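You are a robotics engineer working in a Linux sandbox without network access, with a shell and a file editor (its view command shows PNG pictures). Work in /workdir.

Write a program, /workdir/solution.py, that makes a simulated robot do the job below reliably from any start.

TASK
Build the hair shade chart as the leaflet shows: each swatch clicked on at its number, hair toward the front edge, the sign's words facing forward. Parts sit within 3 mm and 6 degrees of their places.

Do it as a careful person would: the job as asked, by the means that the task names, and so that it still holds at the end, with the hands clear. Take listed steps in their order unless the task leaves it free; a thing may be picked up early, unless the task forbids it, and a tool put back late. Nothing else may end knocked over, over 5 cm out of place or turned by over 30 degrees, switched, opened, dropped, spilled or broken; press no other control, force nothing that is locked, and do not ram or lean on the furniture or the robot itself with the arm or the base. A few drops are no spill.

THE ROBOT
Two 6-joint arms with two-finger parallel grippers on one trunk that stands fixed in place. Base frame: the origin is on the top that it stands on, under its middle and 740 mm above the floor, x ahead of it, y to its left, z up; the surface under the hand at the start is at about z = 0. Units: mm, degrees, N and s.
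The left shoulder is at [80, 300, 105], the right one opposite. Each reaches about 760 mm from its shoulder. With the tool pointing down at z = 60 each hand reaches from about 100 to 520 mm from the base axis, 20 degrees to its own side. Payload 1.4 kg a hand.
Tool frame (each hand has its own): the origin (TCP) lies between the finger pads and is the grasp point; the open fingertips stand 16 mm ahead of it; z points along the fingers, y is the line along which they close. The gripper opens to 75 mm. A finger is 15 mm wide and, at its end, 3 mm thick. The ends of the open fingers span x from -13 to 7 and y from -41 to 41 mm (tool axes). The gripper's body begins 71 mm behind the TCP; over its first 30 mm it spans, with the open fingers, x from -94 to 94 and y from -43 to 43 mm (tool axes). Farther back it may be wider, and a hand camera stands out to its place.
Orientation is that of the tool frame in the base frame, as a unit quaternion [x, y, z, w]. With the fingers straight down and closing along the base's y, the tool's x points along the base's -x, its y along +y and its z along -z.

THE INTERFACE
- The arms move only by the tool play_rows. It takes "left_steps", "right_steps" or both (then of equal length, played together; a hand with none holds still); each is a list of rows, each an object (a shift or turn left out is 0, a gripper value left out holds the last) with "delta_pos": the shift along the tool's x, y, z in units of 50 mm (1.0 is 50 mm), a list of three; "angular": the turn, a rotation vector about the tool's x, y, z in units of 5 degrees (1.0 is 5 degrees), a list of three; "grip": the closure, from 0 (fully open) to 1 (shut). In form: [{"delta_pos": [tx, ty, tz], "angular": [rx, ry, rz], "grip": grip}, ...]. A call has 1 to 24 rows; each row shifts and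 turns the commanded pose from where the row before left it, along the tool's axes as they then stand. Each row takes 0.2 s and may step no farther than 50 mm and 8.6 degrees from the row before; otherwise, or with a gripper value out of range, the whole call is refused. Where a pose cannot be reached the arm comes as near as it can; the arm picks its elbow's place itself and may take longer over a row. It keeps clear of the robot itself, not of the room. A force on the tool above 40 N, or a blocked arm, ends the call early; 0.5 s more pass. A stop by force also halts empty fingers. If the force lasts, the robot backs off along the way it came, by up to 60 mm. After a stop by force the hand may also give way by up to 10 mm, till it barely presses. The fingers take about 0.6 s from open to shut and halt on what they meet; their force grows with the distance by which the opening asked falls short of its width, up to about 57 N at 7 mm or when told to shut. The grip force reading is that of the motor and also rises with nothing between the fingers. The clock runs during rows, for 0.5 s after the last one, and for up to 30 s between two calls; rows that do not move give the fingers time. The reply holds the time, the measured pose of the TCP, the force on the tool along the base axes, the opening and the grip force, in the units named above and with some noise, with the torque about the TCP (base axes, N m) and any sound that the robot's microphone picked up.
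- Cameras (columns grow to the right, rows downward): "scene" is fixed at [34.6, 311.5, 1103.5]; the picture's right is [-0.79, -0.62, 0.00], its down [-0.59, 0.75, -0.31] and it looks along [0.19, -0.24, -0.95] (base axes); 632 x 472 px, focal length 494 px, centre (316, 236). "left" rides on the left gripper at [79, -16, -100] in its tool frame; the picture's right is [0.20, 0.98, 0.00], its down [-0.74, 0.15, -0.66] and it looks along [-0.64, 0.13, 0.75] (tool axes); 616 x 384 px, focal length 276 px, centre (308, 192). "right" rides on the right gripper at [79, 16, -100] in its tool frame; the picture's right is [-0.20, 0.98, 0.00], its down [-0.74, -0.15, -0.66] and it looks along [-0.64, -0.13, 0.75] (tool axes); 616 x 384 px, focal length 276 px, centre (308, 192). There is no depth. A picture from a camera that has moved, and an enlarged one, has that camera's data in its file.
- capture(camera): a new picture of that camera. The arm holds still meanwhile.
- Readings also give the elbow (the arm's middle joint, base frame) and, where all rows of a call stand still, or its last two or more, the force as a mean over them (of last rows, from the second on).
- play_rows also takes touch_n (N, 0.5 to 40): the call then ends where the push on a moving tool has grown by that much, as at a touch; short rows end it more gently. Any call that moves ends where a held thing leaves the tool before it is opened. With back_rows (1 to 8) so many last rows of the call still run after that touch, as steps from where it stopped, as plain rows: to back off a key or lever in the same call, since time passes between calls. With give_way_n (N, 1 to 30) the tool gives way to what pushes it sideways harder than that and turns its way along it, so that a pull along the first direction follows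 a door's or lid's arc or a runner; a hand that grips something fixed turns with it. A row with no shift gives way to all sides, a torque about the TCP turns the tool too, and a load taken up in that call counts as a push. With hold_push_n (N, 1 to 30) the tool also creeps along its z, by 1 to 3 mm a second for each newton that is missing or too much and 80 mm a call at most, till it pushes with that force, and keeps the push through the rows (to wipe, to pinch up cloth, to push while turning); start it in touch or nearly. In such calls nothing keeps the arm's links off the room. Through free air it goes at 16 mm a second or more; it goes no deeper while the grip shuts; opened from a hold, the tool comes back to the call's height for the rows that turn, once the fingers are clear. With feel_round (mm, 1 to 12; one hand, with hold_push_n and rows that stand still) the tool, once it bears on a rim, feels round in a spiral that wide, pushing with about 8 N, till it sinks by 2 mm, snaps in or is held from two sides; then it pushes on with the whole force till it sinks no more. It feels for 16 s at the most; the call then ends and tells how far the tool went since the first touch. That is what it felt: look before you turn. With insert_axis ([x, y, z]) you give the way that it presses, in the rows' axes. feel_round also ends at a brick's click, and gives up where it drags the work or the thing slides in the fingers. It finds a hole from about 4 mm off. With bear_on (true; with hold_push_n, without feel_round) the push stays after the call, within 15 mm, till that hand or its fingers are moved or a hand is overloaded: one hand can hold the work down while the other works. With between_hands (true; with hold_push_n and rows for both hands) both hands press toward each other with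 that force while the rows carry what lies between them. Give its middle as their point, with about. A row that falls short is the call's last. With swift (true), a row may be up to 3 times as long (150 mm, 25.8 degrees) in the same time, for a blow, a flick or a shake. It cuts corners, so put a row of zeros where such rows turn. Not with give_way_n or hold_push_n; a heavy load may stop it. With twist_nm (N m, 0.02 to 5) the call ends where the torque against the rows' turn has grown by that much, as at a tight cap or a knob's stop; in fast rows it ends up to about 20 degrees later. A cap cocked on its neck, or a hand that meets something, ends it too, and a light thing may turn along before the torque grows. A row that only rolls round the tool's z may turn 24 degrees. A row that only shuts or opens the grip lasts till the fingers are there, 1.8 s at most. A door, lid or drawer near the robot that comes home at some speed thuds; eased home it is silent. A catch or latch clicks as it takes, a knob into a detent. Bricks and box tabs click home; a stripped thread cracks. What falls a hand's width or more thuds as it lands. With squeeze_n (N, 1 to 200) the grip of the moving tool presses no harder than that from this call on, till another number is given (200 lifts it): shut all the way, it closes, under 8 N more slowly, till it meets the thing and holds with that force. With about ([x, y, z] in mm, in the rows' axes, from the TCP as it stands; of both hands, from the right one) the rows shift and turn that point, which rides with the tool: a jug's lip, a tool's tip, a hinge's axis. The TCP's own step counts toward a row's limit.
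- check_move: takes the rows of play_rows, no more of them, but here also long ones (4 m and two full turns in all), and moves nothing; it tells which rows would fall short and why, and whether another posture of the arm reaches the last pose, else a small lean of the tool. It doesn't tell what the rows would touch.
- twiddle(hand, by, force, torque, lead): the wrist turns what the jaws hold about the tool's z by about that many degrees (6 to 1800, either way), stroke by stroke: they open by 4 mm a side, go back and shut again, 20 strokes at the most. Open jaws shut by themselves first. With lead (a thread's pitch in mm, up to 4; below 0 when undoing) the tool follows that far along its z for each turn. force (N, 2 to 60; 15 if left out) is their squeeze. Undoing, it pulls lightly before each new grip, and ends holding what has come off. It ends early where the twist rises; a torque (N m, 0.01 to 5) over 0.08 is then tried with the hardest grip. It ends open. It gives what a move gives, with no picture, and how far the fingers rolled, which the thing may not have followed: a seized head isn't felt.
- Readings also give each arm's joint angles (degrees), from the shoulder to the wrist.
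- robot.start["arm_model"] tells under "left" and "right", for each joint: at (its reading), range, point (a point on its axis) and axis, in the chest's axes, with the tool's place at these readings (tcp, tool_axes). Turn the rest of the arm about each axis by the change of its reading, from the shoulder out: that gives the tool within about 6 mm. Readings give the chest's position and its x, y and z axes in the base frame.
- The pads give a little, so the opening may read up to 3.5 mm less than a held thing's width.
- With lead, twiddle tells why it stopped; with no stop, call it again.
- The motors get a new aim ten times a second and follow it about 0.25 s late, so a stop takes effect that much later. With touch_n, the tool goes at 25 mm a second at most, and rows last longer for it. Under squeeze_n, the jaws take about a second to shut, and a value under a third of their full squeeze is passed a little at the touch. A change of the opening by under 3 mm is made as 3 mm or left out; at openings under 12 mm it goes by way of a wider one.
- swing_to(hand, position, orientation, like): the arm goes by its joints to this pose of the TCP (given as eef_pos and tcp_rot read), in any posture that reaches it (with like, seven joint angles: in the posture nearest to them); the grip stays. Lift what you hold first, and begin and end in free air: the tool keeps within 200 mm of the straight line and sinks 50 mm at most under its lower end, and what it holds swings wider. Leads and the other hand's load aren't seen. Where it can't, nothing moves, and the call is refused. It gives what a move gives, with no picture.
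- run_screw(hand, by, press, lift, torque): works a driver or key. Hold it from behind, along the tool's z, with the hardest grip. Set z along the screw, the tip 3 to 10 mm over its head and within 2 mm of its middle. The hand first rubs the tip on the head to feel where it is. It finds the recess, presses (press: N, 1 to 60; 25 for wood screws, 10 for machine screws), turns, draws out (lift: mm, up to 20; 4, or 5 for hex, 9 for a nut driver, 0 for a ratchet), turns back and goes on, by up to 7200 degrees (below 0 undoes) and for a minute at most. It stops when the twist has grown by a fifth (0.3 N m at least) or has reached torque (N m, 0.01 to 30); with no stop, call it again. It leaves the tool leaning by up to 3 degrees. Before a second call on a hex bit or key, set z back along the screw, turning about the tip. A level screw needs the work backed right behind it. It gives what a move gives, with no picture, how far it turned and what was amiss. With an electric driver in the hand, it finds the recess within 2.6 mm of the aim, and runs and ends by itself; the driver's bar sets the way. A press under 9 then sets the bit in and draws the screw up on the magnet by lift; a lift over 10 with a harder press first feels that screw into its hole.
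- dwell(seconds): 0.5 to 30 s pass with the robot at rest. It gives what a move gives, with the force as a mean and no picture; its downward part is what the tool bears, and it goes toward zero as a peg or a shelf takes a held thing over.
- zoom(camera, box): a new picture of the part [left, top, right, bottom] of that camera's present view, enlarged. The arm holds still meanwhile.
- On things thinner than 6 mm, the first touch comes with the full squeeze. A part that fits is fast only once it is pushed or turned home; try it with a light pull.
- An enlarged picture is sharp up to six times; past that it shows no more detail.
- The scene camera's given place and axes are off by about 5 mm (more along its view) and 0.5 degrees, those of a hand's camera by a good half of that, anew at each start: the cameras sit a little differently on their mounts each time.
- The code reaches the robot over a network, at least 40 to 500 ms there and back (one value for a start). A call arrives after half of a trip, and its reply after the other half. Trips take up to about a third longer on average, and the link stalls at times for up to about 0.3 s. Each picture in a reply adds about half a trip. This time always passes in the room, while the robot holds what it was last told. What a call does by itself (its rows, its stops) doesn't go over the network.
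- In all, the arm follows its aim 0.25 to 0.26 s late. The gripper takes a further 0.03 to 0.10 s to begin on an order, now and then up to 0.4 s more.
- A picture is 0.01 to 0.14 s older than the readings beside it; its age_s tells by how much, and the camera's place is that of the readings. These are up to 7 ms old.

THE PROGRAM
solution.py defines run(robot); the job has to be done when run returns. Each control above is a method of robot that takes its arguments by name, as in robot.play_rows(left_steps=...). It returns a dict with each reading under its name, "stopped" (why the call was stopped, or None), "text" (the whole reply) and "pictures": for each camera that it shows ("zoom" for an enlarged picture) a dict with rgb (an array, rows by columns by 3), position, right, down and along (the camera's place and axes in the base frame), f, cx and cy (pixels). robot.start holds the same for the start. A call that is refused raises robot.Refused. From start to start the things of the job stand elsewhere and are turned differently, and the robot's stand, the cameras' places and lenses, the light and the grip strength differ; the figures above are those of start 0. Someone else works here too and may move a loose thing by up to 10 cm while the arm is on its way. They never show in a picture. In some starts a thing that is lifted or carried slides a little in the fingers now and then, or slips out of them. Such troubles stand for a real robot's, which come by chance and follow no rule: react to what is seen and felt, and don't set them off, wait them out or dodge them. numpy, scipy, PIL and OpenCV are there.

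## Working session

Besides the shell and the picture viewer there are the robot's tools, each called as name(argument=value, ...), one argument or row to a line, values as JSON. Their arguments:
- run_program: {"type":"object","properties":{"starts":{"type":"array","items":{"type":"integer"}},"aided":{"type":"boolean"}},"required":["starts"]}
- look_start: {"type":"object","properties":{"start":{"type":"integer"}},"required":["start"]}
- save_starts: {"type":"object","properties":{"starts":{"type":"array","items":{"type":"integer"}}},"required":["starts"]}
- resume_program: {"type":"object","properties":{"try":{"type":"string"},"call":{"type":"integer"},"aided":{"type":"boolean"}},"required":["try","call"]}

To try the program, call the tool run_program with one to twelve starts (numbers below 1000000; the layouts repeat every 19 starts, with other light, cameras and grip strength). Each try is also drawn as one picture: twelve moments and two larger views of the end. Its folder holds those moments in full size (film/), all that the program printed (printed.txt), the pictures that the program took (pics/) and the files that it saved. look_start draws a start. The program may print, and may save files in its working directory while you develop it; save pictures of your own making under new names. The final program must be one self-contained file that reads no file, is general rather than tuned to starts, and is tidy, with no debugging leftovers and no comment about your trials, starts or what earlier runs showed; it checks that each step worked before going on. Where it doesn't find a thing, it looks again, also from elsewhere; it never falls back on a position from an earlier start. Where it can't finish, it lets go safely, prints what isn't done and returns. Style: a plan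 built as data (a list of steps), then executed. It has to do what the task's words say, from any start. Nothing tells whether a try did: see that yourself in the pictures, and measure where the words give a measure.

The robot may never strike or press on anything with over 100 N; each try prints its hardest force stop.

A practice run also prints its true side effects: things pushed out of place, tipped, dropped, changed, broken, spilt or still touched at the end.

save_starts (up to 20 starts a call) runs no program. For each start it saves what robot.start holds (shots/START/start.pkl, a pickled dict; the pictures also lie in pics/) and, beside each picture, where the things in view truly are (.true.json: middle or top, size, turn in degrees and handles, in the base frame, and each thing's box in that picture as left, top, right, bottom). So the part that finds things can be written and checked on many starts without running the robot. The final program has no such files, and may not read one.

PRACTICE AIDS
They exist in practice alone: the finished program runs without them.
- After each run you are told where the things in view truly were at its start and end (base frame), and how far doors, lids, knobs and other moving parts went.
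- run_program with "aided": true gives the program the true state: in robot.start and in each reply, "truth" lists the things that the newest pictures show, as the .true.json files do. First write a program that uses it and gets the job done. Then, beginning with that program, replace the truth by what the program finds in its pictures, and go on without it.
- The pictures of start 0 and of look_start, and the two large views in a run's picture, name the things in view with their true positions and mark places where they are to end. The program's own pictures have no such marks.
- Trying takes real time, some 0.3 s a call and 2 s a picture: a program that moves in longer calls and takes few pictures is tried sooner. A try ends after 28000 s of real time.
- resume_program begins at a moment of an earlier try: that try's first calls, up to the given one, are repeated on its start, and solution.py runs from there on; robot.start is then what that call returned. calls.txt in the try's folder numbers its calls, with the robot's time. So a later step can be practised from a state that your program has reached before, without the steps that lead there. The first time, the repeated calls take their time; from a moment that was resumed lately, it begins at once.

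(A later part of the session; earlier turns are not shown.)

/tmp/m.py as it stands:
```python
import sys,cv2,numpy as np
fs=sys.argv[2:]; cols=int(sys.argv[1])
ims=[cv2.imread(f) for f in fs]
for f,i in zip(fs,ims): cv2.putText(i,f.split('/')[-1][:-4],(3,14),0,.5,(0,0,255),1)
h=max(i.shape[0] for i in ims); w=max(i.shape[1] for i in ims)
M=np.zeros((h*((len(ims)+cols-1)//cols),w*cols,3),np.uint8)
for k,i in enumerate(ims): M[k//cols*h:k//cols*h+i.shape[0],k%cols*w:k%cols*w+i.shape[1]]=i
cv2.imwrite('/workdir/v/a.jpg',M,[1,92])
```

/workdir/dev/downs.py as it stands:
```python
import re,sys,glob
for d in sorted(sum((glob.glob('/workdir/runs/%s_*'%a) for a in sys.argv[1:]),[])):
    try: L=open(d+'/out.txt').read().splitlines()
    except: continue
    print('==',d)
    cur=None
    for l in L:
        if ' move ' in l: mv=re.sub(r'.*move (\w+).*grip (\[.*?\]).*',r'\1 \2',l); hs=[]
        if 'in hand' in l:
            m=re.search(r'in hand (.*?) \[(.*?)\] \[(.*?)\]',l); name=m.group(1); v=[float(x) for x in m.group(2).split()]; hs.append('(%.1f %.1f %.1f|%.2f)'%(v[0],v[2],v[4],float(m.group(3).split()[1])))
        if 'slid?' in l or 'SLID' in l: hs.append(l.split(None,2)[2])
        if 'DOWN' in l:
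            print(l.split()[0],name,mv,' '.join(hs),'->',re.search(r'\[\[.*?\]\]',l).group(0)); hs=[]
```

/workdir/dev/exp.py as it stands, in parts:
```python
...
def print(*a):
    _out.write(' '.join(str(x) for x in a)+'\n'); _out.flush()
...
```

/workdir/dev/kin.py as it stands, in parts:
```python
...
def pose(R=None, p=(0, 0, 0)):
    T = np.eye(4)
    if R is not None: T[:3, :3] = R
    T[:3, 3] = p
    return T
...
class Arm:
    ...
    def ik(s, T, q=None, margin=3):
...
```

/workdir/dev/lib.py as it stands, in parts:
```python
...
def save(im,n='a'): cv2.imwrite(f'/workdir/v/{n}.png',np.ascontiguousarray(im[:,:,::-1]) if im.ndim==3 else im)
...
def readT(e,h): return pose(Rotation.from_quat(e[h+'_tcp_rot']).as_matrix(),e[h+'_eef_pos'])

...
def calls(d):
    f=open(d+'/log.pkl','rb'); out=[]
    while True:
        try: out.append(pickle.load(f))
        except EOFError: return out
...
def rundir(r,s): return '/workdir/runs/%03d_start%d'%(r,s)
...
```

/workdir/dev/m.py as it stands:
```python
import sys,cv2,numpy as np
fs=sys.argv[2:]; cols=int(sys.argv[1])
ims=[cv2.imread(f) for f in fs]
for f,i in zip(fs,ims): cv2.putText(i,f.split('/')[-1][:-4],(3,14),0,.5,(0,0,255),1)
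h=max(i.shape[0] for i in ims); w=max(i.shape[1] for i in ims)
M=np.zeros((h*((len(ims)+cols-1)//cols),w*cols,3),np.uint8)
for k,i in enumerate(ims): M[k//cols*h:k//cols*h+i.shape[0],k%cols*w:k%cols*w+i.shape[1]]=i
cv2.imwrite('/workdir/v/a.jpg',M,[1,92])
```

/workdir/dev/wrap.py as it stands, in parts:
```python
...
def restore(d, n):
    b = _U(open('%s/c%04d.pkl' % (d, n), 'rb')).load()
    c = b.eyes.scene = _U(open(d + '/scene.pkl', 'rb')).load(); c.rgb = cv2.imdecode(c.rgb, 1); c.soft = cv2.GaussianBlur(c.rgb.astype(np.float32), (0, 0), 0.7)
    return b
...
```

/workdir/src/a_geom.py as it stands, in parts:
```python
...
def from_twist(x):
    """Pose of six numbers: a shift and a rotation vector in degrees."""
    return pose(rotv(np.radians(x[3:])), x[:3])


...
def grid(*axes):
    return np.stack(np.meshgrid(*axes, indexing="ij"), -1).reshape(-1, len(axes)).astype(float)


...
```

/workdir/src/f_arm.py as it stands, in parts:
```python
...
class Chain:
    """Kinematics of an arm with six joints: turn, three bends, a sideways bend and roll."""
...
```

```bash
cd /workdir && python dev/m.py 2 runs/022_start93/s0492_lying.jpg runs/022_start93/s0510_lying.jpg runs/022_start91/s029[0-5]_lying.jpg $(ls runs/022_start88/s031*_held.jpg | tail -1); sed -n '/^29[0-9] /p;/^3[01][0-9] /p' runs/022_start88/out.txt | grep -v "confirm\|look" | cut -c1-150 | head -50; sed -n '/^24[5-9] /p;/^25[0-4] /p' runs/022_start90/out.txt | cut -c1-200;  sed -n '/^29[0-6] /p' runs/022_start91/out.txt | cut -c1-200; grep "hunt swatch 9.5" runs/022_start91/out.txt
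```

```text
290 520    settle [-1.78 2.55 -3.36 -0.61 -0.55 -0.02] [-0. -0.06 0.97 -0.07 0.04 -0.07] [ 0.04 -0.74 0.9 -0.9 -0.25 -0.03]
290 520   aim [-1.4 0. ] [[2.46 2.74 3.1 ]]
291 523    settle [-2.3 2.25 -2.76 -0.49 -0.32 -0.25] [ 0.07 -0.52 1.58 -0.49 0.11 0.26] [ 0.04 -0.74 0.9 -0.9 -0.25 -0.03]
292 526   DOWN [[0.34 1.18 3.52]] [-1.5 -0.3 1.6]
293 529    settle [-1.57 0.8 -5.12 -0.4 -0.55 0.09] [ 0.1 0.12 1.04 -0.48 -0.13 -0.06] [ 0.06 -0.9 0.9 -0.9 -0.21 0.07]
294 529   in hand swatch 6.4 [ 0.79 -0.09 -0.15 0.04 -0.6 -0.04] [0.17 0.84 0.29]
295 529   aim [0. 1.4] [[2.62 0.17 4.75]]
298 535    settle [-1.55 1.39 -5.02 -0.78 -0.62 -0.13] [0.12 0.44 0.47 0.1 0.09 0.15] [ 0.06 -0.9 0.9 -0.9 -0.21 0.07]
298 535   aim [0. 1.4] [[2.48 1.64 4.79]]
301 540    settle [-2.86 2.75 -6.45 -0.79 -0.75 -0.14] [ 0.1 -0.25 2.03 -0.69 0.01 0.12] [ 0.06 -0.9 0.9 -0.9 -0.21 0.07]
301 540   aim [0. 1.4] [[4.04 2.99 6.02]]
304 545    settle [-2.55 2.73 -5.21 -0.66 -0.75 -0.26] [ 0.02 -0.23 1.74 -0.49 -0.08 0.17] [ 0.06 -0.9 0.9 -0.9 -0.21 0.07]
304 545   aim [0. 1.4] [[3.55 2.94 4.84]]
307 550    settle [-2.55 1.32 -5.22 -0.57 -0.51 -0.02] [ 0.19 -0.16 1.53 -0.61 0.02 0.12] [ 0.06 -0.9 0.9 -0.9 -0.21 0.07]
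308 554   DOWN [[ 3.5 3.79 14.05]] [ 0.3 -0.6 6.2]
309 557    settle [-3.15 2.41 -6.62 -0.67 -0.73 -0.01] [ 0.14 -0.33 2.2 -0.88 -0.06 0.04] [ 0.06 -0.9 0.9 -0.9 -0.21 0.07]
310 557   in hand swatch 6.4 [ 0.8 -0.12 -0.32 0.03 -0.74 -0.03] [0.17 0.81 0.32]
311 557   aim [ 0. -1.4] [[4.7 2.19 6.34]]
314 562    settle [-3.37 1.71 -5.47 -0.81 -0.83 -0.09] [ 0.21 0.12 1.15 -0.1 -0.04 0.18] [ 0.06 -0.9 0.9 -0.9 -0.21 0.07]
314 562   aim [ 0. -1.4] [[4.43 1.95 4.98]]
317 567    settle [-3.21 3.26 -7.94 -1.05 -0.85 -0.11] [ 0.15 -0.14 2.18 -0.69 0.12 0.11] [ 0.06 -0.9 0.9 -0.9 -0.21 0.07]
317 567 SETBACK the hand is held up
245 459   aim [0. 0.] [[0.46 0.05 0.11]]
246 463   DOWN [[ 0.73 0.54 -0.06]] [0.6 0.6 3.6]
249 466   look right True [ 0.19 -0.24 0.16 0.09 0.25 0.12] sigma [1.08 1.09 1.08 0.29 0.29 0.28] 0.77 922
249 466   lying swatch 5.6 [-0.34 -0. 1.27 -0.09 -3.54 -1.91] [0.16 0.9 0.5 ]
249 466   RESULT swatch 5.6 [ 0.19 -0.02 1.29 -0.01 -3.55 -1.91]
250 470    settle [-0.67 1.86 -1.35 -0.11 -0.46 -0.12] [-0.17 -0.35 1.03 -0.32 -0.33 -0.02] [ 0.02 -0.02 0.05 -0.05 0.07 0.09]
251 474    !! {'heard': 'snap'}
251 474   pressed 24 True
251 474 == CHECKPOINT swatch 6.4 real 931 cpu 67 rss 548
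251 474  move right 0.42 True  [340.96 40.31 20.2 ] -1 0 grip [ 0. 0. -1.] [-4. 0. 9.5]
253 478   look right False [ 0.86 -0.87 -0.24 -0.06 0.62 -0.16] sigma [1.85 1.77 1.58 0.43 0.44 0.43] 0.74 1147
253 478   lying swatch 6.4 [-0.07 0.04 0.26 -0.35 -0.45 -0.27] [0.74 0.88 0.57]
254 480 SETBACK the arm fell short
290 660   look right True [-0.55 -0.12 -0.33 -0.1 0.15 -0. ] sigma [1.08 1.09 1.05 0.29 0.29 0.28] 0.7 1031
290 660   lying swatch 8.3 [-0.36 0.4 1.39 0.95 -3.32 -1.49] [0.41 0.85 0.46]
290 660   RESULT swatch 8.3 [ 0.15 0.53 1.41 0.84 -3.35 -1.49]
291 664    settle [ 0.02 -0.22 -1.18 -0.09 0.16 -0.25] [ 0.05 -0. 0.26 -0.3 0.18 0.3 ] [ 0.19 -0.1 0.13 -0.13 0.05 0.18]
292 669    !! {'heard': 'snap'}
292 669   pressed 24 True
292 669 == CHECKPOINT swatch 9.5 real 1209 cpu 83 rss 519
292 669  move right 0.15 True  [341.38 -34.95 20.2 ] 2 0 grip [ 0.13 0. -0.99] [-4. 0. 9.5]
294 672   look right False [ 0.18 -0.63 -0.35 0.03 -0.1 0.17] sigma [1.17 1.18 1.13 0.3 0.31 0.3 ] 0.65 713
294 672   lying swatch 9.5 [-0.2 0.03 0.39 0.15 -0.87 -0.74] [0.76 0.87 0.54]
295 677    settle [-0.68 0.29 -0.18 0.03 0.14 -0.19] [-0.1 -0.25 0.32 -0.21 -0.04 0.09] [ 0.21 -0.1 0.23 -0.26 0.12 0.31]
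296 678   width 0.0
296 678 SETBACK the fingers missed it
15 17   hunt swatch 9.5 [ 329.06 -282.12 5.9 ] 0 0 [0.64 0.87 0.58 0.3 ]
312 696   hunt swatch 9.5 [ 414.48 -287.78 6. ] -3 0 [0.64 0.84 0.58 0.27]
```

View /workdir/v/a.jpg

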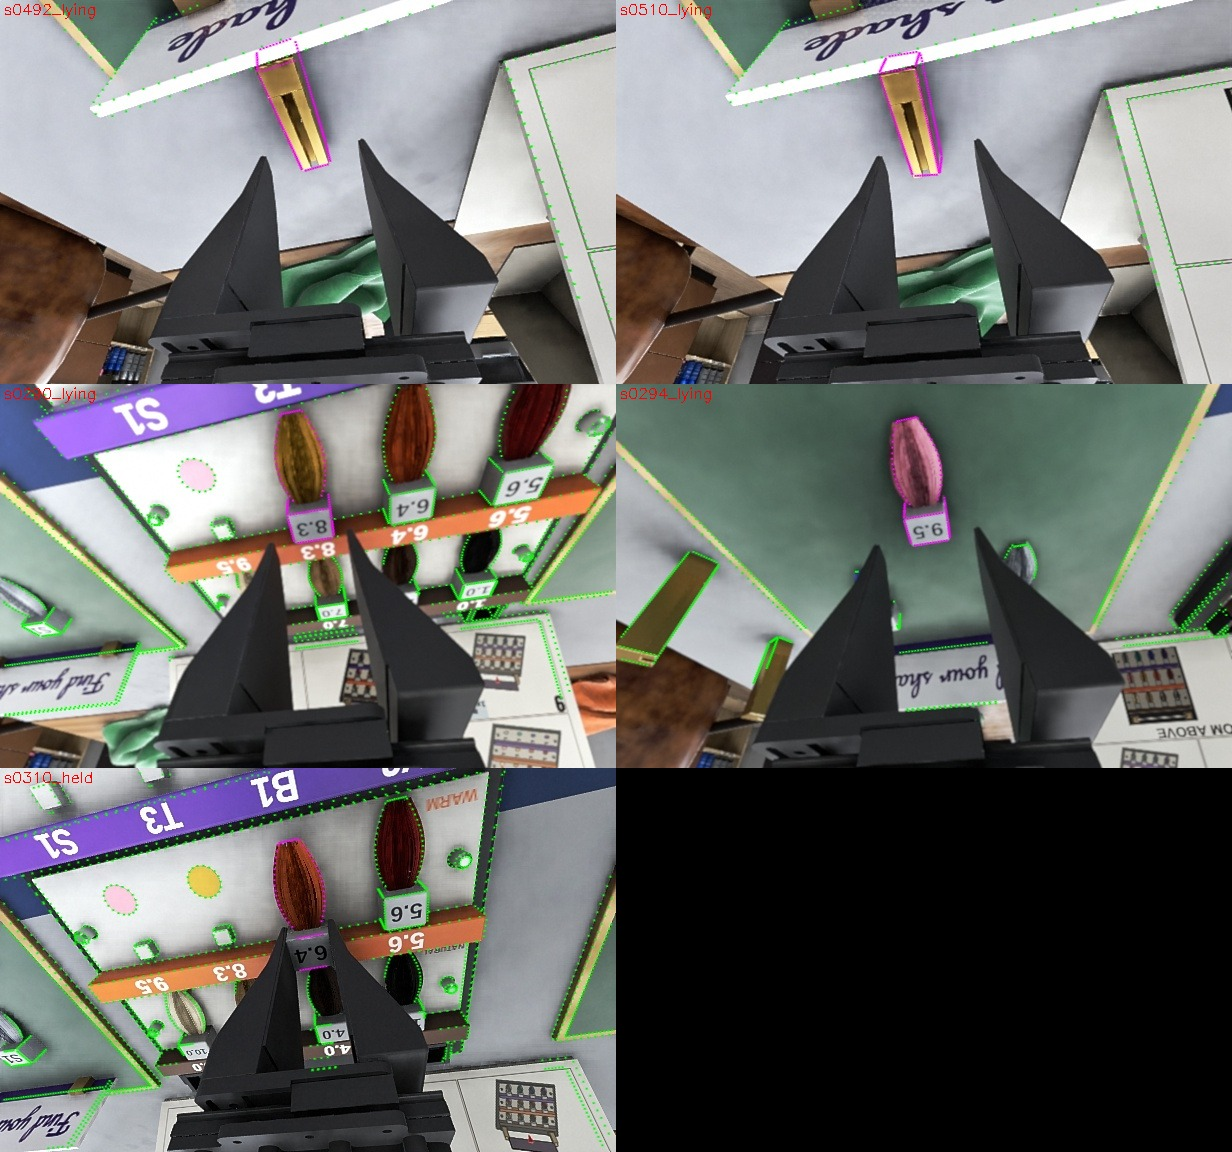

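```bash
cd /workdir && cat > dev/t1.py <<'EOF'
exec(open('/workdir/dev/lib.py').read())
for s,a,b in ((88,270,296),(90,252,255)):
    for n,name,kw,e in calls(rundir(22,s)):
        if a<=n<=b and 'right_joint angles' in e and name=='play_rows': print(n,name,len(kw.get('right_steps',[])),e['right_joint angles'],e['right_eef_pos'],e['right_wrist_force'],[l for l in e['text'].split('\n') if not l.startswith(('left','right','t:','chest'))])
print(restore(rundir(22,88),int(sorted(glob.glob(rundir(22,88)+'/c0*'))[3][-8:-4])).arms[1].chain.limits.T)
EOF
python dev/t1.py | cut -c1-600;  sed -n '/^2[678][0-9] /p' runs/022_start88/out.txt | grep -v "confirm" | cut -c1-170 | awk '/CHECKPOINT swatch 6.4/{f=1} f'
```

```text
270 play_rows 9 [44.4, 51.0, 0.0, 50.3, 83.9, 81.0, 49.1] [324.3, 41.4, 53.0] [0.1, -0.8, 0.4] []
271 play_rows 9 [44.5, 50.7, 0.0, 50.5, 83.7, 80.9, 49.1] [323.6, 41.8, 53.4] [-0.6, 1.1, -0.4] []
272 play_rows 9 [44.3, 50.8, 0.0, 49.8, 84.1, 80.9, 49.0] [325.2, 41.6, 56.1] [-2.4, -2.2, -1.1] []
273 play_rows 9 [44.5, 50.5, 0.0, 51.2, 83.1, 80.9, 49.1] [323.4, 42.2, 52.5] [-0.6, -0.2, -1.0] []
274 play_rows 13 [44.5, 49.8, 0.0, 53.6, 80.7, 80.7, 49.2] [323.9, 43.2, 46.8] [-0.4, 0.4, 1.6] []
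275 play_rows 13 [44.8, 51.0, 0.0, 49.3, 84.2, 80.9, 49.3] [323.6, 44.8, 56.1] [-1.3, -1.3, 0.1] []
278 play_rows 9 [44.6, 51.1, 0.0, 49.3, 84.2, 80.8, 49.0] [324.5, 44.1, 56.1] [-0.9, -1.1, -0.8] []
279 play_rows 9 [44.6, 51.5, 0.0, 49.1, 84.5, 80.8, 49.2] [323.6, 43.7, 54.1] [-0.8, -0.4, -0.5] []
280 play_rows 13 [44.5, 50.3, 0.0, 52.7, 81.3, 80.6, 49.1] [323.8, 43.7, 46.9] [1.0, 0.7, 5.0] []
281 play_rows 13 [44.5, 52.1, 0.0, 47.9, 85.2, 80.9, 49.0] [325.4, 43.7, 54.8] [-0.7, -1.3, 0.1] []
284 play_rows 13 [44.5, 50.8, 0.0, 51.8, 81.9, 80.5, 48.9] [324.4, 44.2, 47.5] [0.5, 0.1, 4.1] []
285 play_rows 13 [44.6, 51.0, 0.0, 49.8, 83.8, 80.8, 49.1] [324.3, 43.5, 54.2] [-2.1, -1.5, -0.2] []
288 play_rows 9 [44.6, 51.2, 0.0, 49.2, 84.3, 81.0, 49.2] [324.4, 44.1, 55.5] [-0.4, 1.1, -1.0] []
289 play_rows 9 [44.8, 51.2, 0.0, 49.2, 84.3, 81.1, 49.2] [324.1, 44.5, 55.7] [-3.4, -4.7, -1.2] []
290 play_rows 9 [44.6, 51.0, 0.0, 49.1, 84.0, 80.8, 49.4] [325.3, 45.2, 57.2] [0.6, -0.4, -0.4] []
291 play_rows 9 [44.5, 51.5, 0.0, 48.5, 84.5, 80.8, 49.1] [325.7, 44.9, 56.5] [0.0, 0.4, -0.8] []
292 play_rows 13 [44.5, 49.9, 0.0, 53.3, 80.7, 80.8, 49.2] [324.7, 43.7, 47.2] [-1.5, -0.3, 1.6] []
293 play_rows 13 [44.5, 51.6, 0.0, 47.6, 85.2, 80.9, 49.4] [326.7, 44.8, 58.9] [0.3, -0.3, -0.1] []
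296 play_rows 3 [44.7, 50.7, 0.0, 47.6, 85.4, 81.0, 49.4] [325.5, 46.0, 65.3] [-1.1, -1.2, 0.4] []
252 play_rows 15 [-12.6, -15.6, 0.0, 133.4, 58.0, 90.3, -11.2] [222.2, -345.8, 55.3] [-0.7, 0.0, -1.2] []
254 play_rows 13 [-12.8, -14.6, 0.0, 136.7, 53.4, 90.2, -11.2] [222.8, -345.9, 37.9] [-0.4, 0.6, 0.0] []
[[-148.  -88.    2.  -88.    2. -118.]
 [ 173.  118.  175.   88.  178.  118.]]
```

```bash
cd /workdir && awk '$1>=250 && $1<=290' runs/022_start88/out.txt | grep -v "confirm\|look\|in hand" | cut -c1-170; cat > dev/t1.py <<'EOF'
exec(open('/workdir/dev/lib.py').read())
for n,name,kw,e in calls(rundir(22,90)):
    if n==254: print(e['text'])
for n,name,kw,e in calls(rundir(22,88)):
    if n==281: print(e['text'])
EOF
python dev/t1.py; cat dev/cmd.py
```

```text
252 446   lying swatch 5.6 [-2.04 0.29 -1.76 0.87 -0.03 -0.35] [0.73 0.86 0.43]
252 446   RESULT swatch 5.6 [-2.04 0.4 -1.75 0.87 -0.03 -0.35]
253 449    settle [ 0.46 0.1 2.49 -0.15 -0.07 0.1 ] [ 0.09 -0.31 -0.01 0.17 -0. -0.03] [-0.01 -0.07 0.47 -0.35 -0.06 -0.02]
254 453    !! {'heard': 'snap'}
254 453   pressed 24 True
254 453 == CHECKPOINT swatch 6.4 real 884 cpu 68 rss 545
254 453  move right 1.21 True  [325.79 31.49 20.2 ] -1 0 grip [-0.13 0. -0.99] [-4. 0. 9.5]
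257 460   lying swatch 6.4 [ 0.05 0.03 0.16 -0.38 -0.38 -0.6 ] [0.78 0.91 0.56]
258 464    settle [ 2.33 1.81 0.61 -0.14 -0.09 0.29] [-0.16 0.61 -0.66 0.11 0.18 -0.44] [ 0.02 -0.21 0.47 -0.29 -0.06 -0.03]
259 466    settle [ 0.12 0.2 0.1 0. -0.07 -0.4 ] [-0.11 0.11 -0.11 0.07 0.03 0.3 ] [-0.03 0.17 0.05 -0.26 0. -0.27]
260 467   width 18.6
267 477    settle [-1.68 1. 1.37 0.15 -0.08 0.01] [-0.01 -0.69 0.9 -0.27 -0.16 -0.02] [-0.07 0.21 0.01 -0.23 0.01 -0.14]
269 477   aim [0. 0.] [[ 0.61 1.89 -1.99]]
270 480    settle [-0.85 -1.41 1.25 0.3 0.12 0.13] [ 0.14 -0.22 0.04 -0.15 -0.15 0.04] [-0.08 -0.23 0.62 -0.33 -0.04 -0.15]
270 480   aim [0. 0.] [[ 0.61 -1.53 -1.36]]
271 482    settle [-0.09 -1.02 1. 0.09 0.12 0.01] [ 0.09 0.07 -0.39 0.17 0.01 0.1 ] [-0.03 -0.31 0.64 -0.39 -0.1 -0.13]
271 482   aim [0. 0.] [[-0.11 -1.05 -1.01]]
272 485    settle [-1.29 -1.17 -1.91 -0.03 0. 0.12] [ 0.25 -0.08 0.52 -0.45 -0. 0.13] [ 0. -0.28 0.43 -0.33 -0.09 -0.1 ]
272 485   aim [0. 0.] [[ 1.54 -1.18 1.71]]
273 487    settle [ 0.01 -0.64 1.95 -0.02 0. 0.01] [ 0.03 0.28 -0.93 0.67 0.01 0.03] [ 0.09 -0.31 0.74 -0.58 -0.09 -0.05]
274 490   DOWN [[0.16 0.48 2.77]] [-0.4 0.4 1.6]
275 494    settle [ 0.28 2.04 -1.65 -0.13 -0.24 -0.12] [-0.21 -0.17 0.76 -0.3 -0.06 -0.12] [ 0.1 -0.2 0.1 -0.15 -0.09 -0.04]
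277 494   aim [0. 0.] [[0.09 1.07 2.33]]
278 497    settle [-0.48 0.32 -2.39 -0.27 -0.29 -0.05] [ 0.04 0.25 0.15 0. -0.02 0.05] [ 0.03 -0.26 0.6 -0.28 -0.11 -0.09]
278 497   aim [0. 0.] [[0.92 0.41 2.31]]
279 499    settle [ 0.1 -0.1 -0.31 0.04 0.16 0.18] [ 0.04 -0.13 0.26 -0.28 0.08 -0.13] [ 0.04 -0.17 0.66 -0.28 -0.12 -0.07]
279 499   aim [0. 0.] [[-0.11 -0.13 0.31]]
280 502   DOWN [[-0. -0.01 3.47]] [1. 0.7 5. ]
281 505    settle [-0.23 -0.05 -1.14 0.18 0.05 -0.16] [-0. -0.4 0.95 -0.73 -0.09 0.17] [ 0.06 -0.21 0.75 -0.39 -0.09 -0.12]
283 505   aim [1.4 0. ] [[-0.05 0.38 0.61]]
284 509   DOWN [[0.21 1.01 3.6 ]] [0.5 0.1 4.1]
285 512    settle [-1.61 0.16 -0.15 -0.18 -0.13 0.1 ] [ 0.15 -0.11 0.22 0.1 0.02 0.02] [ 0.06 -0.42 0.9 -0.86 -0.12 -0.06]
287 512   aim [-1.4 0. ] [[1.34 0.88 0.12]]
288 515    settle [-1.17 1.42 -1.63 -0.16 -0.32 -0.12] [-0.04 -0.28 0.92 -0.3 -0.11 0.04] [ 0.11 -0.46 0.9 -0.82 -0.11 -0.05]
288 515   aim [-1.4 0. ] [[1.52 1.47 1.46]]
289 518    settle [-0.87 1.82 -1.81 -0.04 -0.43 -0.23] [-0.17 -0.35 1.14 -0.44 -0.27 0.02] [ 0.09 -0.57 0.9 -0.9 -0.15 -0.04]
289 518   aim [-1.4 0. ] [[1.29 1.84 1.7 ]]
290 520    settle [-1.78 2.55 -3.36 -0.61 -0.55 -0.02] [-0. -0.06 0.97 -0.07 0.04 -0.07] [ 0.04 -0.74 0.9 -0.9 -0.25 -0.03]
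290 520   aim [-1.4 0. ] [[2.46 2.74 3.1 ]]
t: 480.2
left_eef_pos: [312.5, 479.4, 164.2]
left_tcp_rot: [-0.295, 0.94, 0.05, 0.162]
left_wrist_force: [0.3, -0.6, 0.6]
left_wrist_torque: [0.03, -0.02, -0.03]
left_gripper_width: 28.5
left_gripper_force: 0.1
left_joint angles: [-35.5, 0.3, 0.0, 95.2, 65.0, 89.7, -0.5]
left_elbow: [77.0, 312.1, 369.2]
right_eef_pos: [222.8, -345.9, 37.9]
right_tcp_rot: [0.014, 0.999, -0.01, 0.038]
right_wrist_force: [-0.4, 0.6, 0.0]
right_wrist_torque: [0.01, -0.01, 0.0]
right_gripper_width: 35.1
right_gripper_force: 0.0
right_joint angles: [-12.8, -14.6, 0.0, 136.7, 53.4, 90.2, -11.2]
right_elbow: [14.9, -289.8, 361.0]
right hand out of reach, approached as far as the arm can: row 3 (row 3: the arm would meet the robot's body; short by 4.0 mm and 0.0 degrees)
right joints allow a turn about the tool's z of: [0.0, -110.0]
chest position: [0.1, 0.0, 104.9]
chest axes: [[1.0, 0.0, 0.0], [0.0, 1.0, 0.0], [0.0, 0.0, 1.0]]
t: 505.4
left_eef_pos: [312.8, 477.7, 164.5]
left_tcp_rot: [-0.297, 0.939, 0.052, 0.164]
left_wrist_force: [-0.5, 0.7, 0.2]
left_wrist_torque: [-0.03, -0.02, -0.02]
left_gripper_width: 28.5
left_gripper_force: 0.0
left_joint angles: [-35.1, -0.1, 0.0, 95.5, 64.8, 89.9, 0.0]
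left_elbow: [76.1, 311.0, 369.1]
right_eef_pos: [325.4, 43.7, 54.8]
right_tcp_rot: [0.041, 0.995, 0.022, -0.088]
right_wrist_force: [-0.7, -1.3, 0.1]
right_wrist_torque: [0.01, 0.0, 0.0]
right_gripper_width: 21.1
right_gripper_force: 54.0
right_joint angles: [44.5, 52.1, 0.0, 47.9, 85.2, 80.9, 49.0]
right_elbow: [223.0, -139.9, 266.8]
right joints allow a turn about the tool's z of: [70.0, -20.0]
chest position: [0.1, 0.1, 104.9]
chest axes: [[1.0, 0.0, 0.0], [0.0, 1.0, 0.0], [0.0, 0.0, 1.0]]
exec(open('lib.py').read())
def commanded(d,hand):
    """commanded joint angles for each row of each call, by dead reckoning from the last swing or stop"""
    ch=Chain(*(lambda s:(s['arm_model'][hand],s['chest position']))(pickle.load(open('/workdir/shots/%s/start.pkl'%(d.split('start')[1] if os.path.exists('/workdir/shots/'+d.split('start')[1]) else 0),'rb')))); T=None; out={}
    for n,name,kw,e in calls(d):
        if name=='swing_to' and kw['hand']==hand: T=pose(Rotation.from_quat(kw['orientation']).as_matrix(),kw['position'])
        if name=='play_rows' and hand+'_steps' in kw and T is not None:
            Q=[]
            for r in kw[hand+'_steps']: T=T@from_twist(np.r_[np.array(r['delta_pos'])*50,np.array(r['angular'])*5]); Q.append(np.r_[ch.ik(T),T[:3,3]])
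            out[n]=(np.array(Q),ch.ik(readT(e,hand)),e)
            if e['stopped']: T=readT(e,hand)
    return out
if __name__=='__main__':
    o=commanded(rundir(17,47),'right')
    print(np.round(o[355][0],1),'\n',o[355][1],o[355][2]['right_eef_pos']); print(np.round(o[356][0][:2],1)); print(np.round(o[358][0][[0,-1]],1),o[358][1])
```

```bash
cd /workdir && cat > dev/t1.py <<'EOF'
import os; os.chdir('/workdir/dev')
exec(open('/workdir/dev/lib.py').read())
import matplotlib; matplotlib.use('Agg'); import matplotlib.pyplot as plt
fig,ax=plt.subplots(6,1,figsize=(14,11))
for a,s in zip(ax,(88,90,91,92,93,94)):
    d=rundir(22,s); st=pickle.load(open(d+'/start.pkl','rb')); hand='right'; ch=Chain(st['arm_model'][hand],st['chest position']); T=None; R=[]
    for n,name,kw,e in calls(d):
        if name=='swing_to' and kw['hand']==hand: T=pose(Rotation.from_quat(kw['orientation']).as_matrix(),kw['position']); a.axvline(n,c='k',lw=.5)
        if name=='play_rows' and hand+'_steps' in kw and T is not None:
            for r in kw[hand+'_steps']: T=T@from_twist(np.r_[np.array(r['delta_pos'])*50,np.array(r['angular'])*5])
            R.append(np.r_[n,readT(e,hand)[:3,3]-T[:3,3],ch.ik(T)])
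    R=np.array(R); S={int(l.split()[0]) for l in open(d+'/out.txt') if 'settle' in l}; R=R[[r[0] in S for r in R]]
    a.plot(R[:,0],R[:,1:4],'.-',lw=.5); a.plot(R[:,0],(R[:,7]-80)/2,'kx',ms=3); a.set_ylim(-8,12); a.grid(); a.set_xlim(80,620)
plt.tight_layout(); plt.savefig('/workdir/v/a.png',dpi=80)
EOF
python dev/t1.py 2>&1 | tail -3
```

```text
    import matplotlib; matplotlib.use('Agg'); import matplotlib.pyplot as plt
    ^^^^^^^^^^^^^^^^^
ModuleNotFoundError: No module named 'matplotlib'
```

View /workdir/v/a.png

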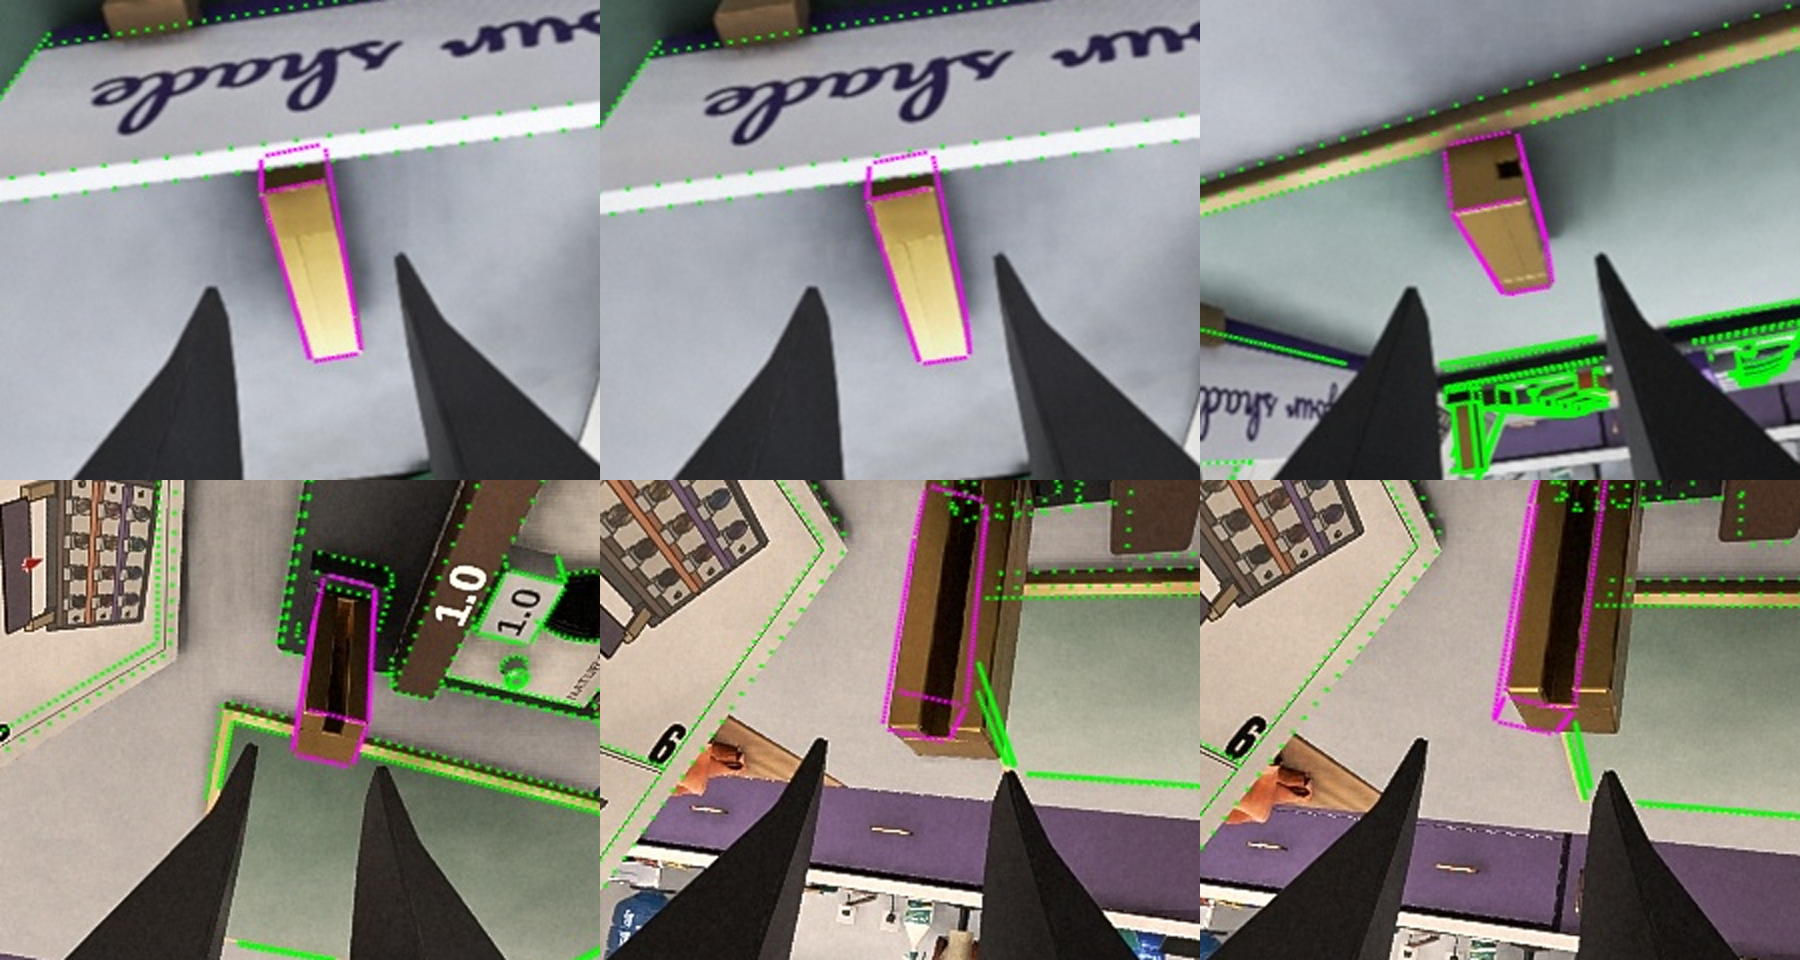

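```bash
cd /workdir && cat > dev/t1.py <<'EOF'
exec(open('/workdir/dev/lib.py').read())
ims=[]
for s in (88,90,91,92,93,94):
    im=np.full((150,1200,3),255,np.uint8); X=lambda n:int((n-80)*2.2); Y=lambda v:int(90-7*v)
    for v in (-5,0,5,10): cv2.line(im,(0,Y(v)),(1200,Y(v)),(200,200,200) if v else (0,0,0))
    d=rundir(22,s); st=pickle.load(open(d+'/start.pkl','rb')); hand='right'; ch=Chain(st['arm_model'][hand],st['chest position']); T=None; R=[]
    for n,name,kw,e in calls(d):
        if name=='swing_to' and kw['hand']==hand: T=pose(Rotation.from_quat(kw['orientation']).as_matrix(),kw['position']); cv2.line(im,(X(n),0),(X(n),150),(0,0,0))
        if name=='play_rows' and hand+'_steps' in kw and T is not None:
            for r in kw[hand+'_steps']: T=T@from_twist(np.r_[np.array(r['delta_pos'])*50,np.array(r['angular'])*5])
            R.append(np.r_[n,readT(e,hand)[:3,3]-T[:3,3],ch.ik(T)])
    R=np.array(R); S={int(l.split()[0]) for l in open(d+'/out.txt') if 'settle' in l}; R=R[[r[0] in S for r in R]]
    for r in R:
        for k,c in enumerate(((255,0,0),(0,160,0),(0,0,255))): cv2.circle(im,(X(r[0]),Y(r[1+k])),2,c,-1)
        cv2.circle(im,(X(r[0]),Y(r[7]-78)),1,(0,0,0),-1)
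    ims.append(im)
save(np.vstack(ims))
EOF
python dev/t1.py 2>&1 | tail -3
```

```text
(no output)
```

View /workdir/v/a.png

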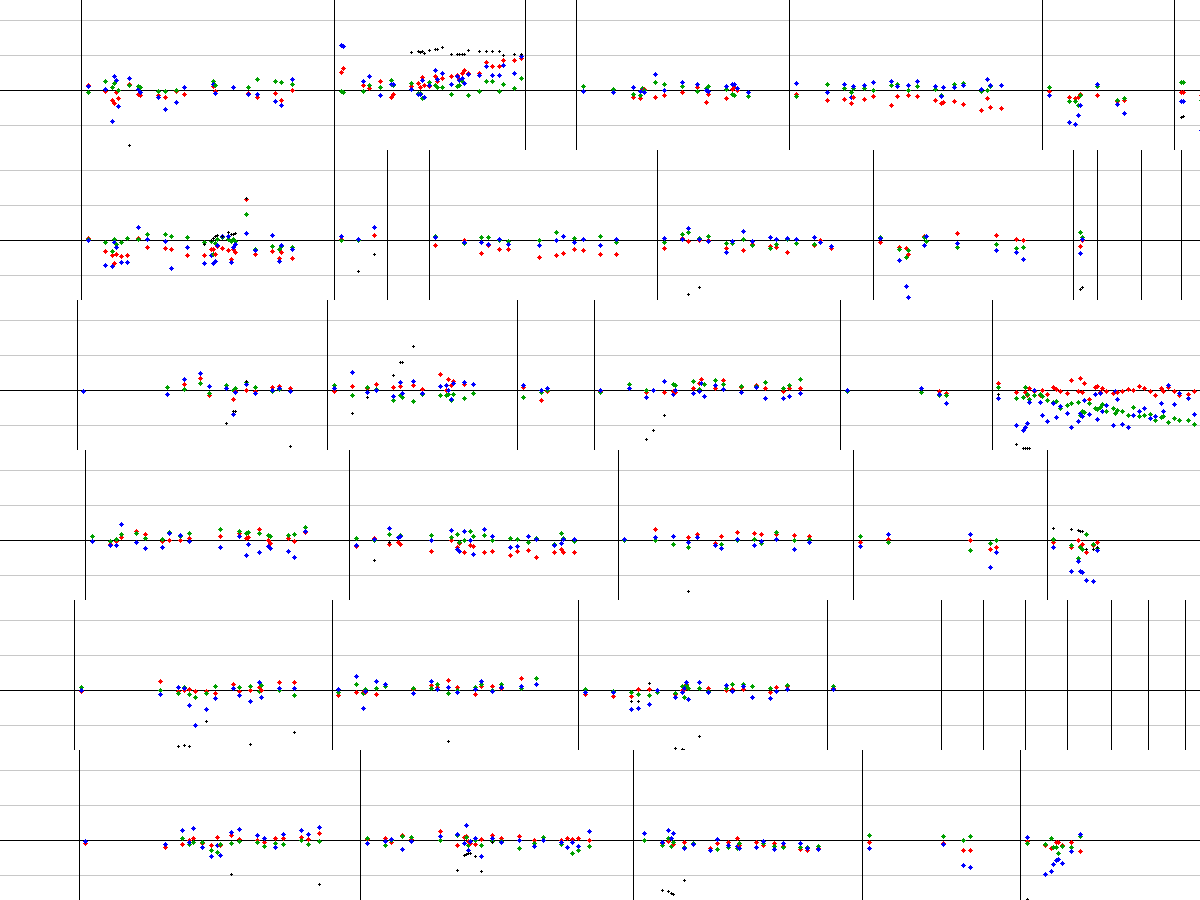

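```bash
cd /workdir && python dev/downs.py 022 | grep -v "strip\|sign\|post" | sed -e 's/swatch //' -e 's/right/R/' -e 's/left/L/' | awk '{ if ($1=="==") print; else print }' | sed -E 's/\[([^ ]*) [^]]*\] \(/\1 (/; s/\[ ([^ ]*) [^]]*\] \(/\1 (/; s/\([^)]*\) \(/(/' | paste - - | cut -c1-200; grep -h "settle" runs/02[02]_*/out.txt | python -c "
import sys,re,numpy as np
D=np.array([[float(x) for x in re.findall(r'\[(.*?)\]',l)[2].split()] for l in sys.stdin]); print(len(D),np.percentile(np.abs(D),[50,90,97,99],axis=0))"
```

```text
== /workdir/runs/022_start88	135 1.0 R  (0.7 -0.4 -1.1|0.84) -> [[ 0.31 -0.42 0.14]]
156 4.0 R  (1.3 0.3 -0.1|0.88) -> [[-0.11 0.85 0.32]]	189 7.0 R  (0.5 -0.1 -0.3|0.80) -> [[ 0.53 -0.06 0.18]]
209 10.0 R  (-1.1 -0.5 0.4|0.82) -> [[ 1.23 -0.11 0.98]]	249 5.6 R  (-0.5 0.3 -0.6|0.59) slid? swatch 5.6 [-1.13 0.36 1.33 -0.08 -1.22 0.2 ] 0.16 (0.3 -0.5 0.5|0.78) -> [[ 0.07 -0.21 -0.35]]
274 6.4 R -0.13 (0.8 -0.2 -0.7|0.81) -> [[0.16 0.48 2.77]]	280 6.4 R -0.13 (0.8 -0.2 -0.7|0.81) -> [[-0. -0.01 3.47]]
284 6.4 R -0.13 (0.8 -0.1 -0.6|0.81) -> [[0.21 1.01 3.6 ]]	292 6.4 R -0.13 (0.8 -0.1 -0.6|0.82) -> [[0.34 1.18 3.52]]
308 6.4 R -0.13 (0.8 -0.1 -0.6|0.84) -> [[ 3.5 3.79 14.05]]	374 6.4 R  (-0.1 -0.3 -0.8|0.82) -> [[-0.22 0.31 1.2 ]]
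393 8.3 R  (-0.5 -0.2 -0.5|0.83) -> [[ 0.02 -0.01 0.21]]	416 9.5 R  (0.2 0.2 -0.9|0.85) -> [[-0.01 0.5 -0.02]]
469 V2 R  (-0.2 -0.5 -0.0|0.85) -> [[0.29 0.62 1.63]]	489 B1 R  (0.7 0.0 -0.3|0.85) -> [[-0.17 0.9 0.35]]
510 T3 R  (0.7 -0.1 0.3|0.82) -> [[-0.23 1.45 -0.81]]	531 S1 R  (0.9 -0.3 -0.6|0.82) -> [[-0.34 0.97 0.39]]
== /workdir/runs/022_start90	134 1.0 R  (0.1 -0.0 1.2|0.79) -> [[-2.61 -0.07 2.85]]
139 1.0 R  (0.1 -0.7 -0.2|0.85) -> [[-0.41 0.65 0.63]]	159 4.0 R  (0.8 0.2 -0.2|0.84) -> [[-0.21 0.19 -1.26]]
180 7.0 R  (1.8 0.4 0.2|0.72) -> [[-1.93 0.05 3.91]]	188 7.0 R  (1.9 0.5 0.3|0.74) -> [[-2.1 0.84 1.82]]
209 10.0 R  (0.1 -0.6 -0.4|0.79) -> [[0.39 0.41 1.24]]	246 5.6 R  (-0.1 -0.1 -0.1|0.81) -> [[ 0.73 0.54 -0.06]]
303 6.4 R  (0.7 -0.1 -0.6|0.82) -> [[-0.52 0.72 0.17]]	337 8.3 R  (0.6 -0.3 -0.8|0.78) -> [[-0.56 0.19 -0.09]]
356 9.5 R  (2.2 0.8 -1.0|0.82) -> [[ 0.2 0.6 -0.5]]	394 V2 R  (1.1 0.0 -0.6|0.82) -> [[-0.04 0.65 0.58]]
414 B1 R  (0.3 0.3 1.0|0.84) -> [[-0.39 0.66 1.08]]	434 T3 R  (0.0 -0.1 0.7|0.83) -> [[0.31 1.17 0.43]]
454 S1 R  (-0.9 -0.3 0.1|0.84) -> [[ 0.12 0.79 -0.12]]	== /workdir/runs/022_start91
147 1.0 L  (-0.0 -0.2 -0.3|0.85) -> [[ 0.14 -0.2 0.44]]	167 4.0 R  (-0.7 -0.8 -0.1|0.77) -> [[0.81 0.42 1.06]]
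188 7.0 R  (-0.7 -0.3 0.3|0.74) -> [[-0.16 0.73 1.33]]	208 10.0 R  (0.9 0.3 -0.4|0.82) -> [[0.19 0.1 0.6 ]]
243 5.6 R  (0.2 -0.2 -0.7|0.78) -> [[0.09 1.05 1.15]]	264 6.4 R  (0.9 -0.0 -0.7|0.79) -> [[-0.92 0.82 0.81]]
287 8.3 R  (0.7 -0.6 0.0|0.78) -> [[0.36 1.31 1.31]]	330 9.5 R  (0.8 0.2 -0.1|0.74) -> [[ 1.45 0.06 -1.29]]
378 V2 R  (0.1 -0.0 -0.6|0.80) -> [[ 0.6 0.69 -0.24]]	401 B1 R  (-0.3 -0.1 -0.6|0.84) -> [[ 0.55 0.15 -0.18]]
420 T3 R  (-0.5 -0.4 0.7|0.79) -> [[-0.2 0.84 1.23]]	440 S1 R  (-0.2 -0.1 -0.3|0.74) -> [[-0. 0.49 0.42]]
== /workdir/runs/022_start92	134 1.0 R  (0.7 0.0 -0.2|0.81) -> [[1.08 1.05 3.78]]
138 1.0 R  (0.6 0.2 0.1|0.81) -> [[ 0.77 -0.41 -0.08]]	158 4.0 R  (0.5 -0.1 -0.9|0.73) -> [[0.24 0.79 0.26]]
194 7.0 R  (0.0 -0.0 1.1|0.80) -> [[0.36 0.24 0.91]]	215 10.0 R  (-0.1 -0.7 -0.1|0.75) -> [[1.06 0.55 1.05]]
253 5.6 R  (-0.6 -0.5 -0.7|0.80) -> [[-0.46 0.32 1. ]]	290 6.4 R  (0.8 0.0 -0.9|0.79) -> [[-0.16 0.61 4.1 ]]
296 6.4 R  (0.8 0.0 -0.8|0.80) -> [[-0.22 -0.21 0.5 ]]	316 8.3 R  (1.1 0.5 -0.9|0.82) -> [[1.08 0.38 0.05]]
337 9.5 R  (0.1 0.5 -0.6|0.77) -> [[ 0.74 0.99 -0.08]]	389 V2 R  (0.1 0.0 -0.8|0.82) -> [[0.43 0.77 0.37]]
409 B1 R  (-0.3 -0.6 0.0|0.85) -> [[-0.31 -0.27 0.44]]	427 T3 R  (-0.2 -0.8 -0.8|0.82) -> [[ 0.57 0.36 -1.3 ]]
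444 S1 R  (0.4 -0.5 -0.9|0.84) -> [[0.42 0.08 0.65]]	== /workdir/runs/022_start93
144 1.0 L  (-1.2 -0.6 -0.4|0.84) -> [[-0.44 -0.19 0.64]]	165 4.0 R  (-0.3 -0.3 -0.8|0.85) -> [[-0.02 0.5 3.57]]
170 4.0 R  (-0.3 0.2 0.3|0.76) -> [[0.68 0.88 0.15]]	190 7.0 R  (1.1 -0.0 -0.8|0.78) -> [[ 0.29 -0.35 0.46]]
210 10.0 R  (-0.1 -0.3 0.3|0.79) -> [[1.27 1.01 0.94]]	247 5.6 R  (-0.7 -0.6 0.0|0.83) -> [[0.56 0. 1.31]]
280 6.4 R  (-0.2 -0.2 -0.6|0.78) -> [[0.04 0.6 0.72]]	300 8.3 R  (0.6 0.1 -0.6|0.80) -> [[-0.22 0.81 0.82]]
320 9.5 R  (-0.3 0.5 -0.3|0.82) -> [[0.25 0.11 0.17]]	371 V2 R  (-0.8 -0.1 -0.1|0.83) -> [[0.73 0.51 0.32]]
394 B1 R  (-1.4 -0.6 -0.3|0.85) -> [[ 0.58 0.21 -0.11]]	414 T3 R  (0.3 -0.0 -0.8|0.85) -> [[-0.07 0.93 0.72]]
434 S1 R  (-0.4 -0.5 -0.4|0.80) -> [[-0.23 0.47 0.57]]	== /workdir/runs/022_start94
146 1.0 L  (-0.5 -0.5 0.8|0.81) -> [[ 0.11 -0.31 1.1 ]]	167 4.0 R  (-1.1 -1.0 -0.7|0.79) -> [[ 0.16 -0.14 4.62]]
171 4.0 R  (0.2 -0.3 -0.5|0.85) -> [[-0.25 -0.54 2.81]]	175 4.0 R  (-0.2 -0.7 -1.5|0.77) -> [[ 0.56 -1.22 3.66]]
181 4.0 R  (0.4 -0.4 -0.6|0.83) -> [[-1.13 0.38 -0.03]]	201 7.0 R  (-1.4 -0.1 0.2|0.69) -> [[-0.1 0.27 0.85]]
221 10.0 R  (-0.2 -0.8 -0.2|0.82) -> [[0.26 0.82 1.39]]	259 5.6 R  (-0.5 -0.5 0.5|0.83) -> [[0.62 0.66 1.57]]
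295 6.4 R  (1.3 0.0 -0.6|0.85) -> [[0.59 0.38 2.73]]	300 6.4 R  (0.4 -0.2 0.6|0.79) -> [[0.58 0.53 0.39]]
319 8.3 R  (0.7 0.1 -0.4|0.84) -> [[-0.89 0.6 0.62]]	339 9.5 R  (0.1 0.6 -0.7|0.81) -> [[-0.51 0.11 3.57]]
344 9.5 R  (-0.5 -1.1 -0.8|0.79) -> [[-0.24 0.64 1.94]]	387 V2 R  (-0.2 -0.1 -0.3|0.86) -> [[-0.33 0.59 0.42]]
407 B1 R  (0.2 0.0 -0.6|0.86) -> [[-0.48 0.5 -0.3 ]]	428 T3 R  (1.7 0.2 -0.6|0.81) -> [[-0.48 0.75 -0.14]]
448 S1 R  (0.3 -0.1 -0.6|0.75) -> [[-0.85 0.49 0.81]]	
1074 [[0.04   0.08   0.13   0.1    0.04   0.05  ]
 [0.15   0.31   0.51   0.387  0.16   0.197 ]
 [0.25   0.4981 0.9    0.7862 0.2781 0.3181]
 [0.31   0.74   0.9    0.9    0.4054 0.38  ]]
```

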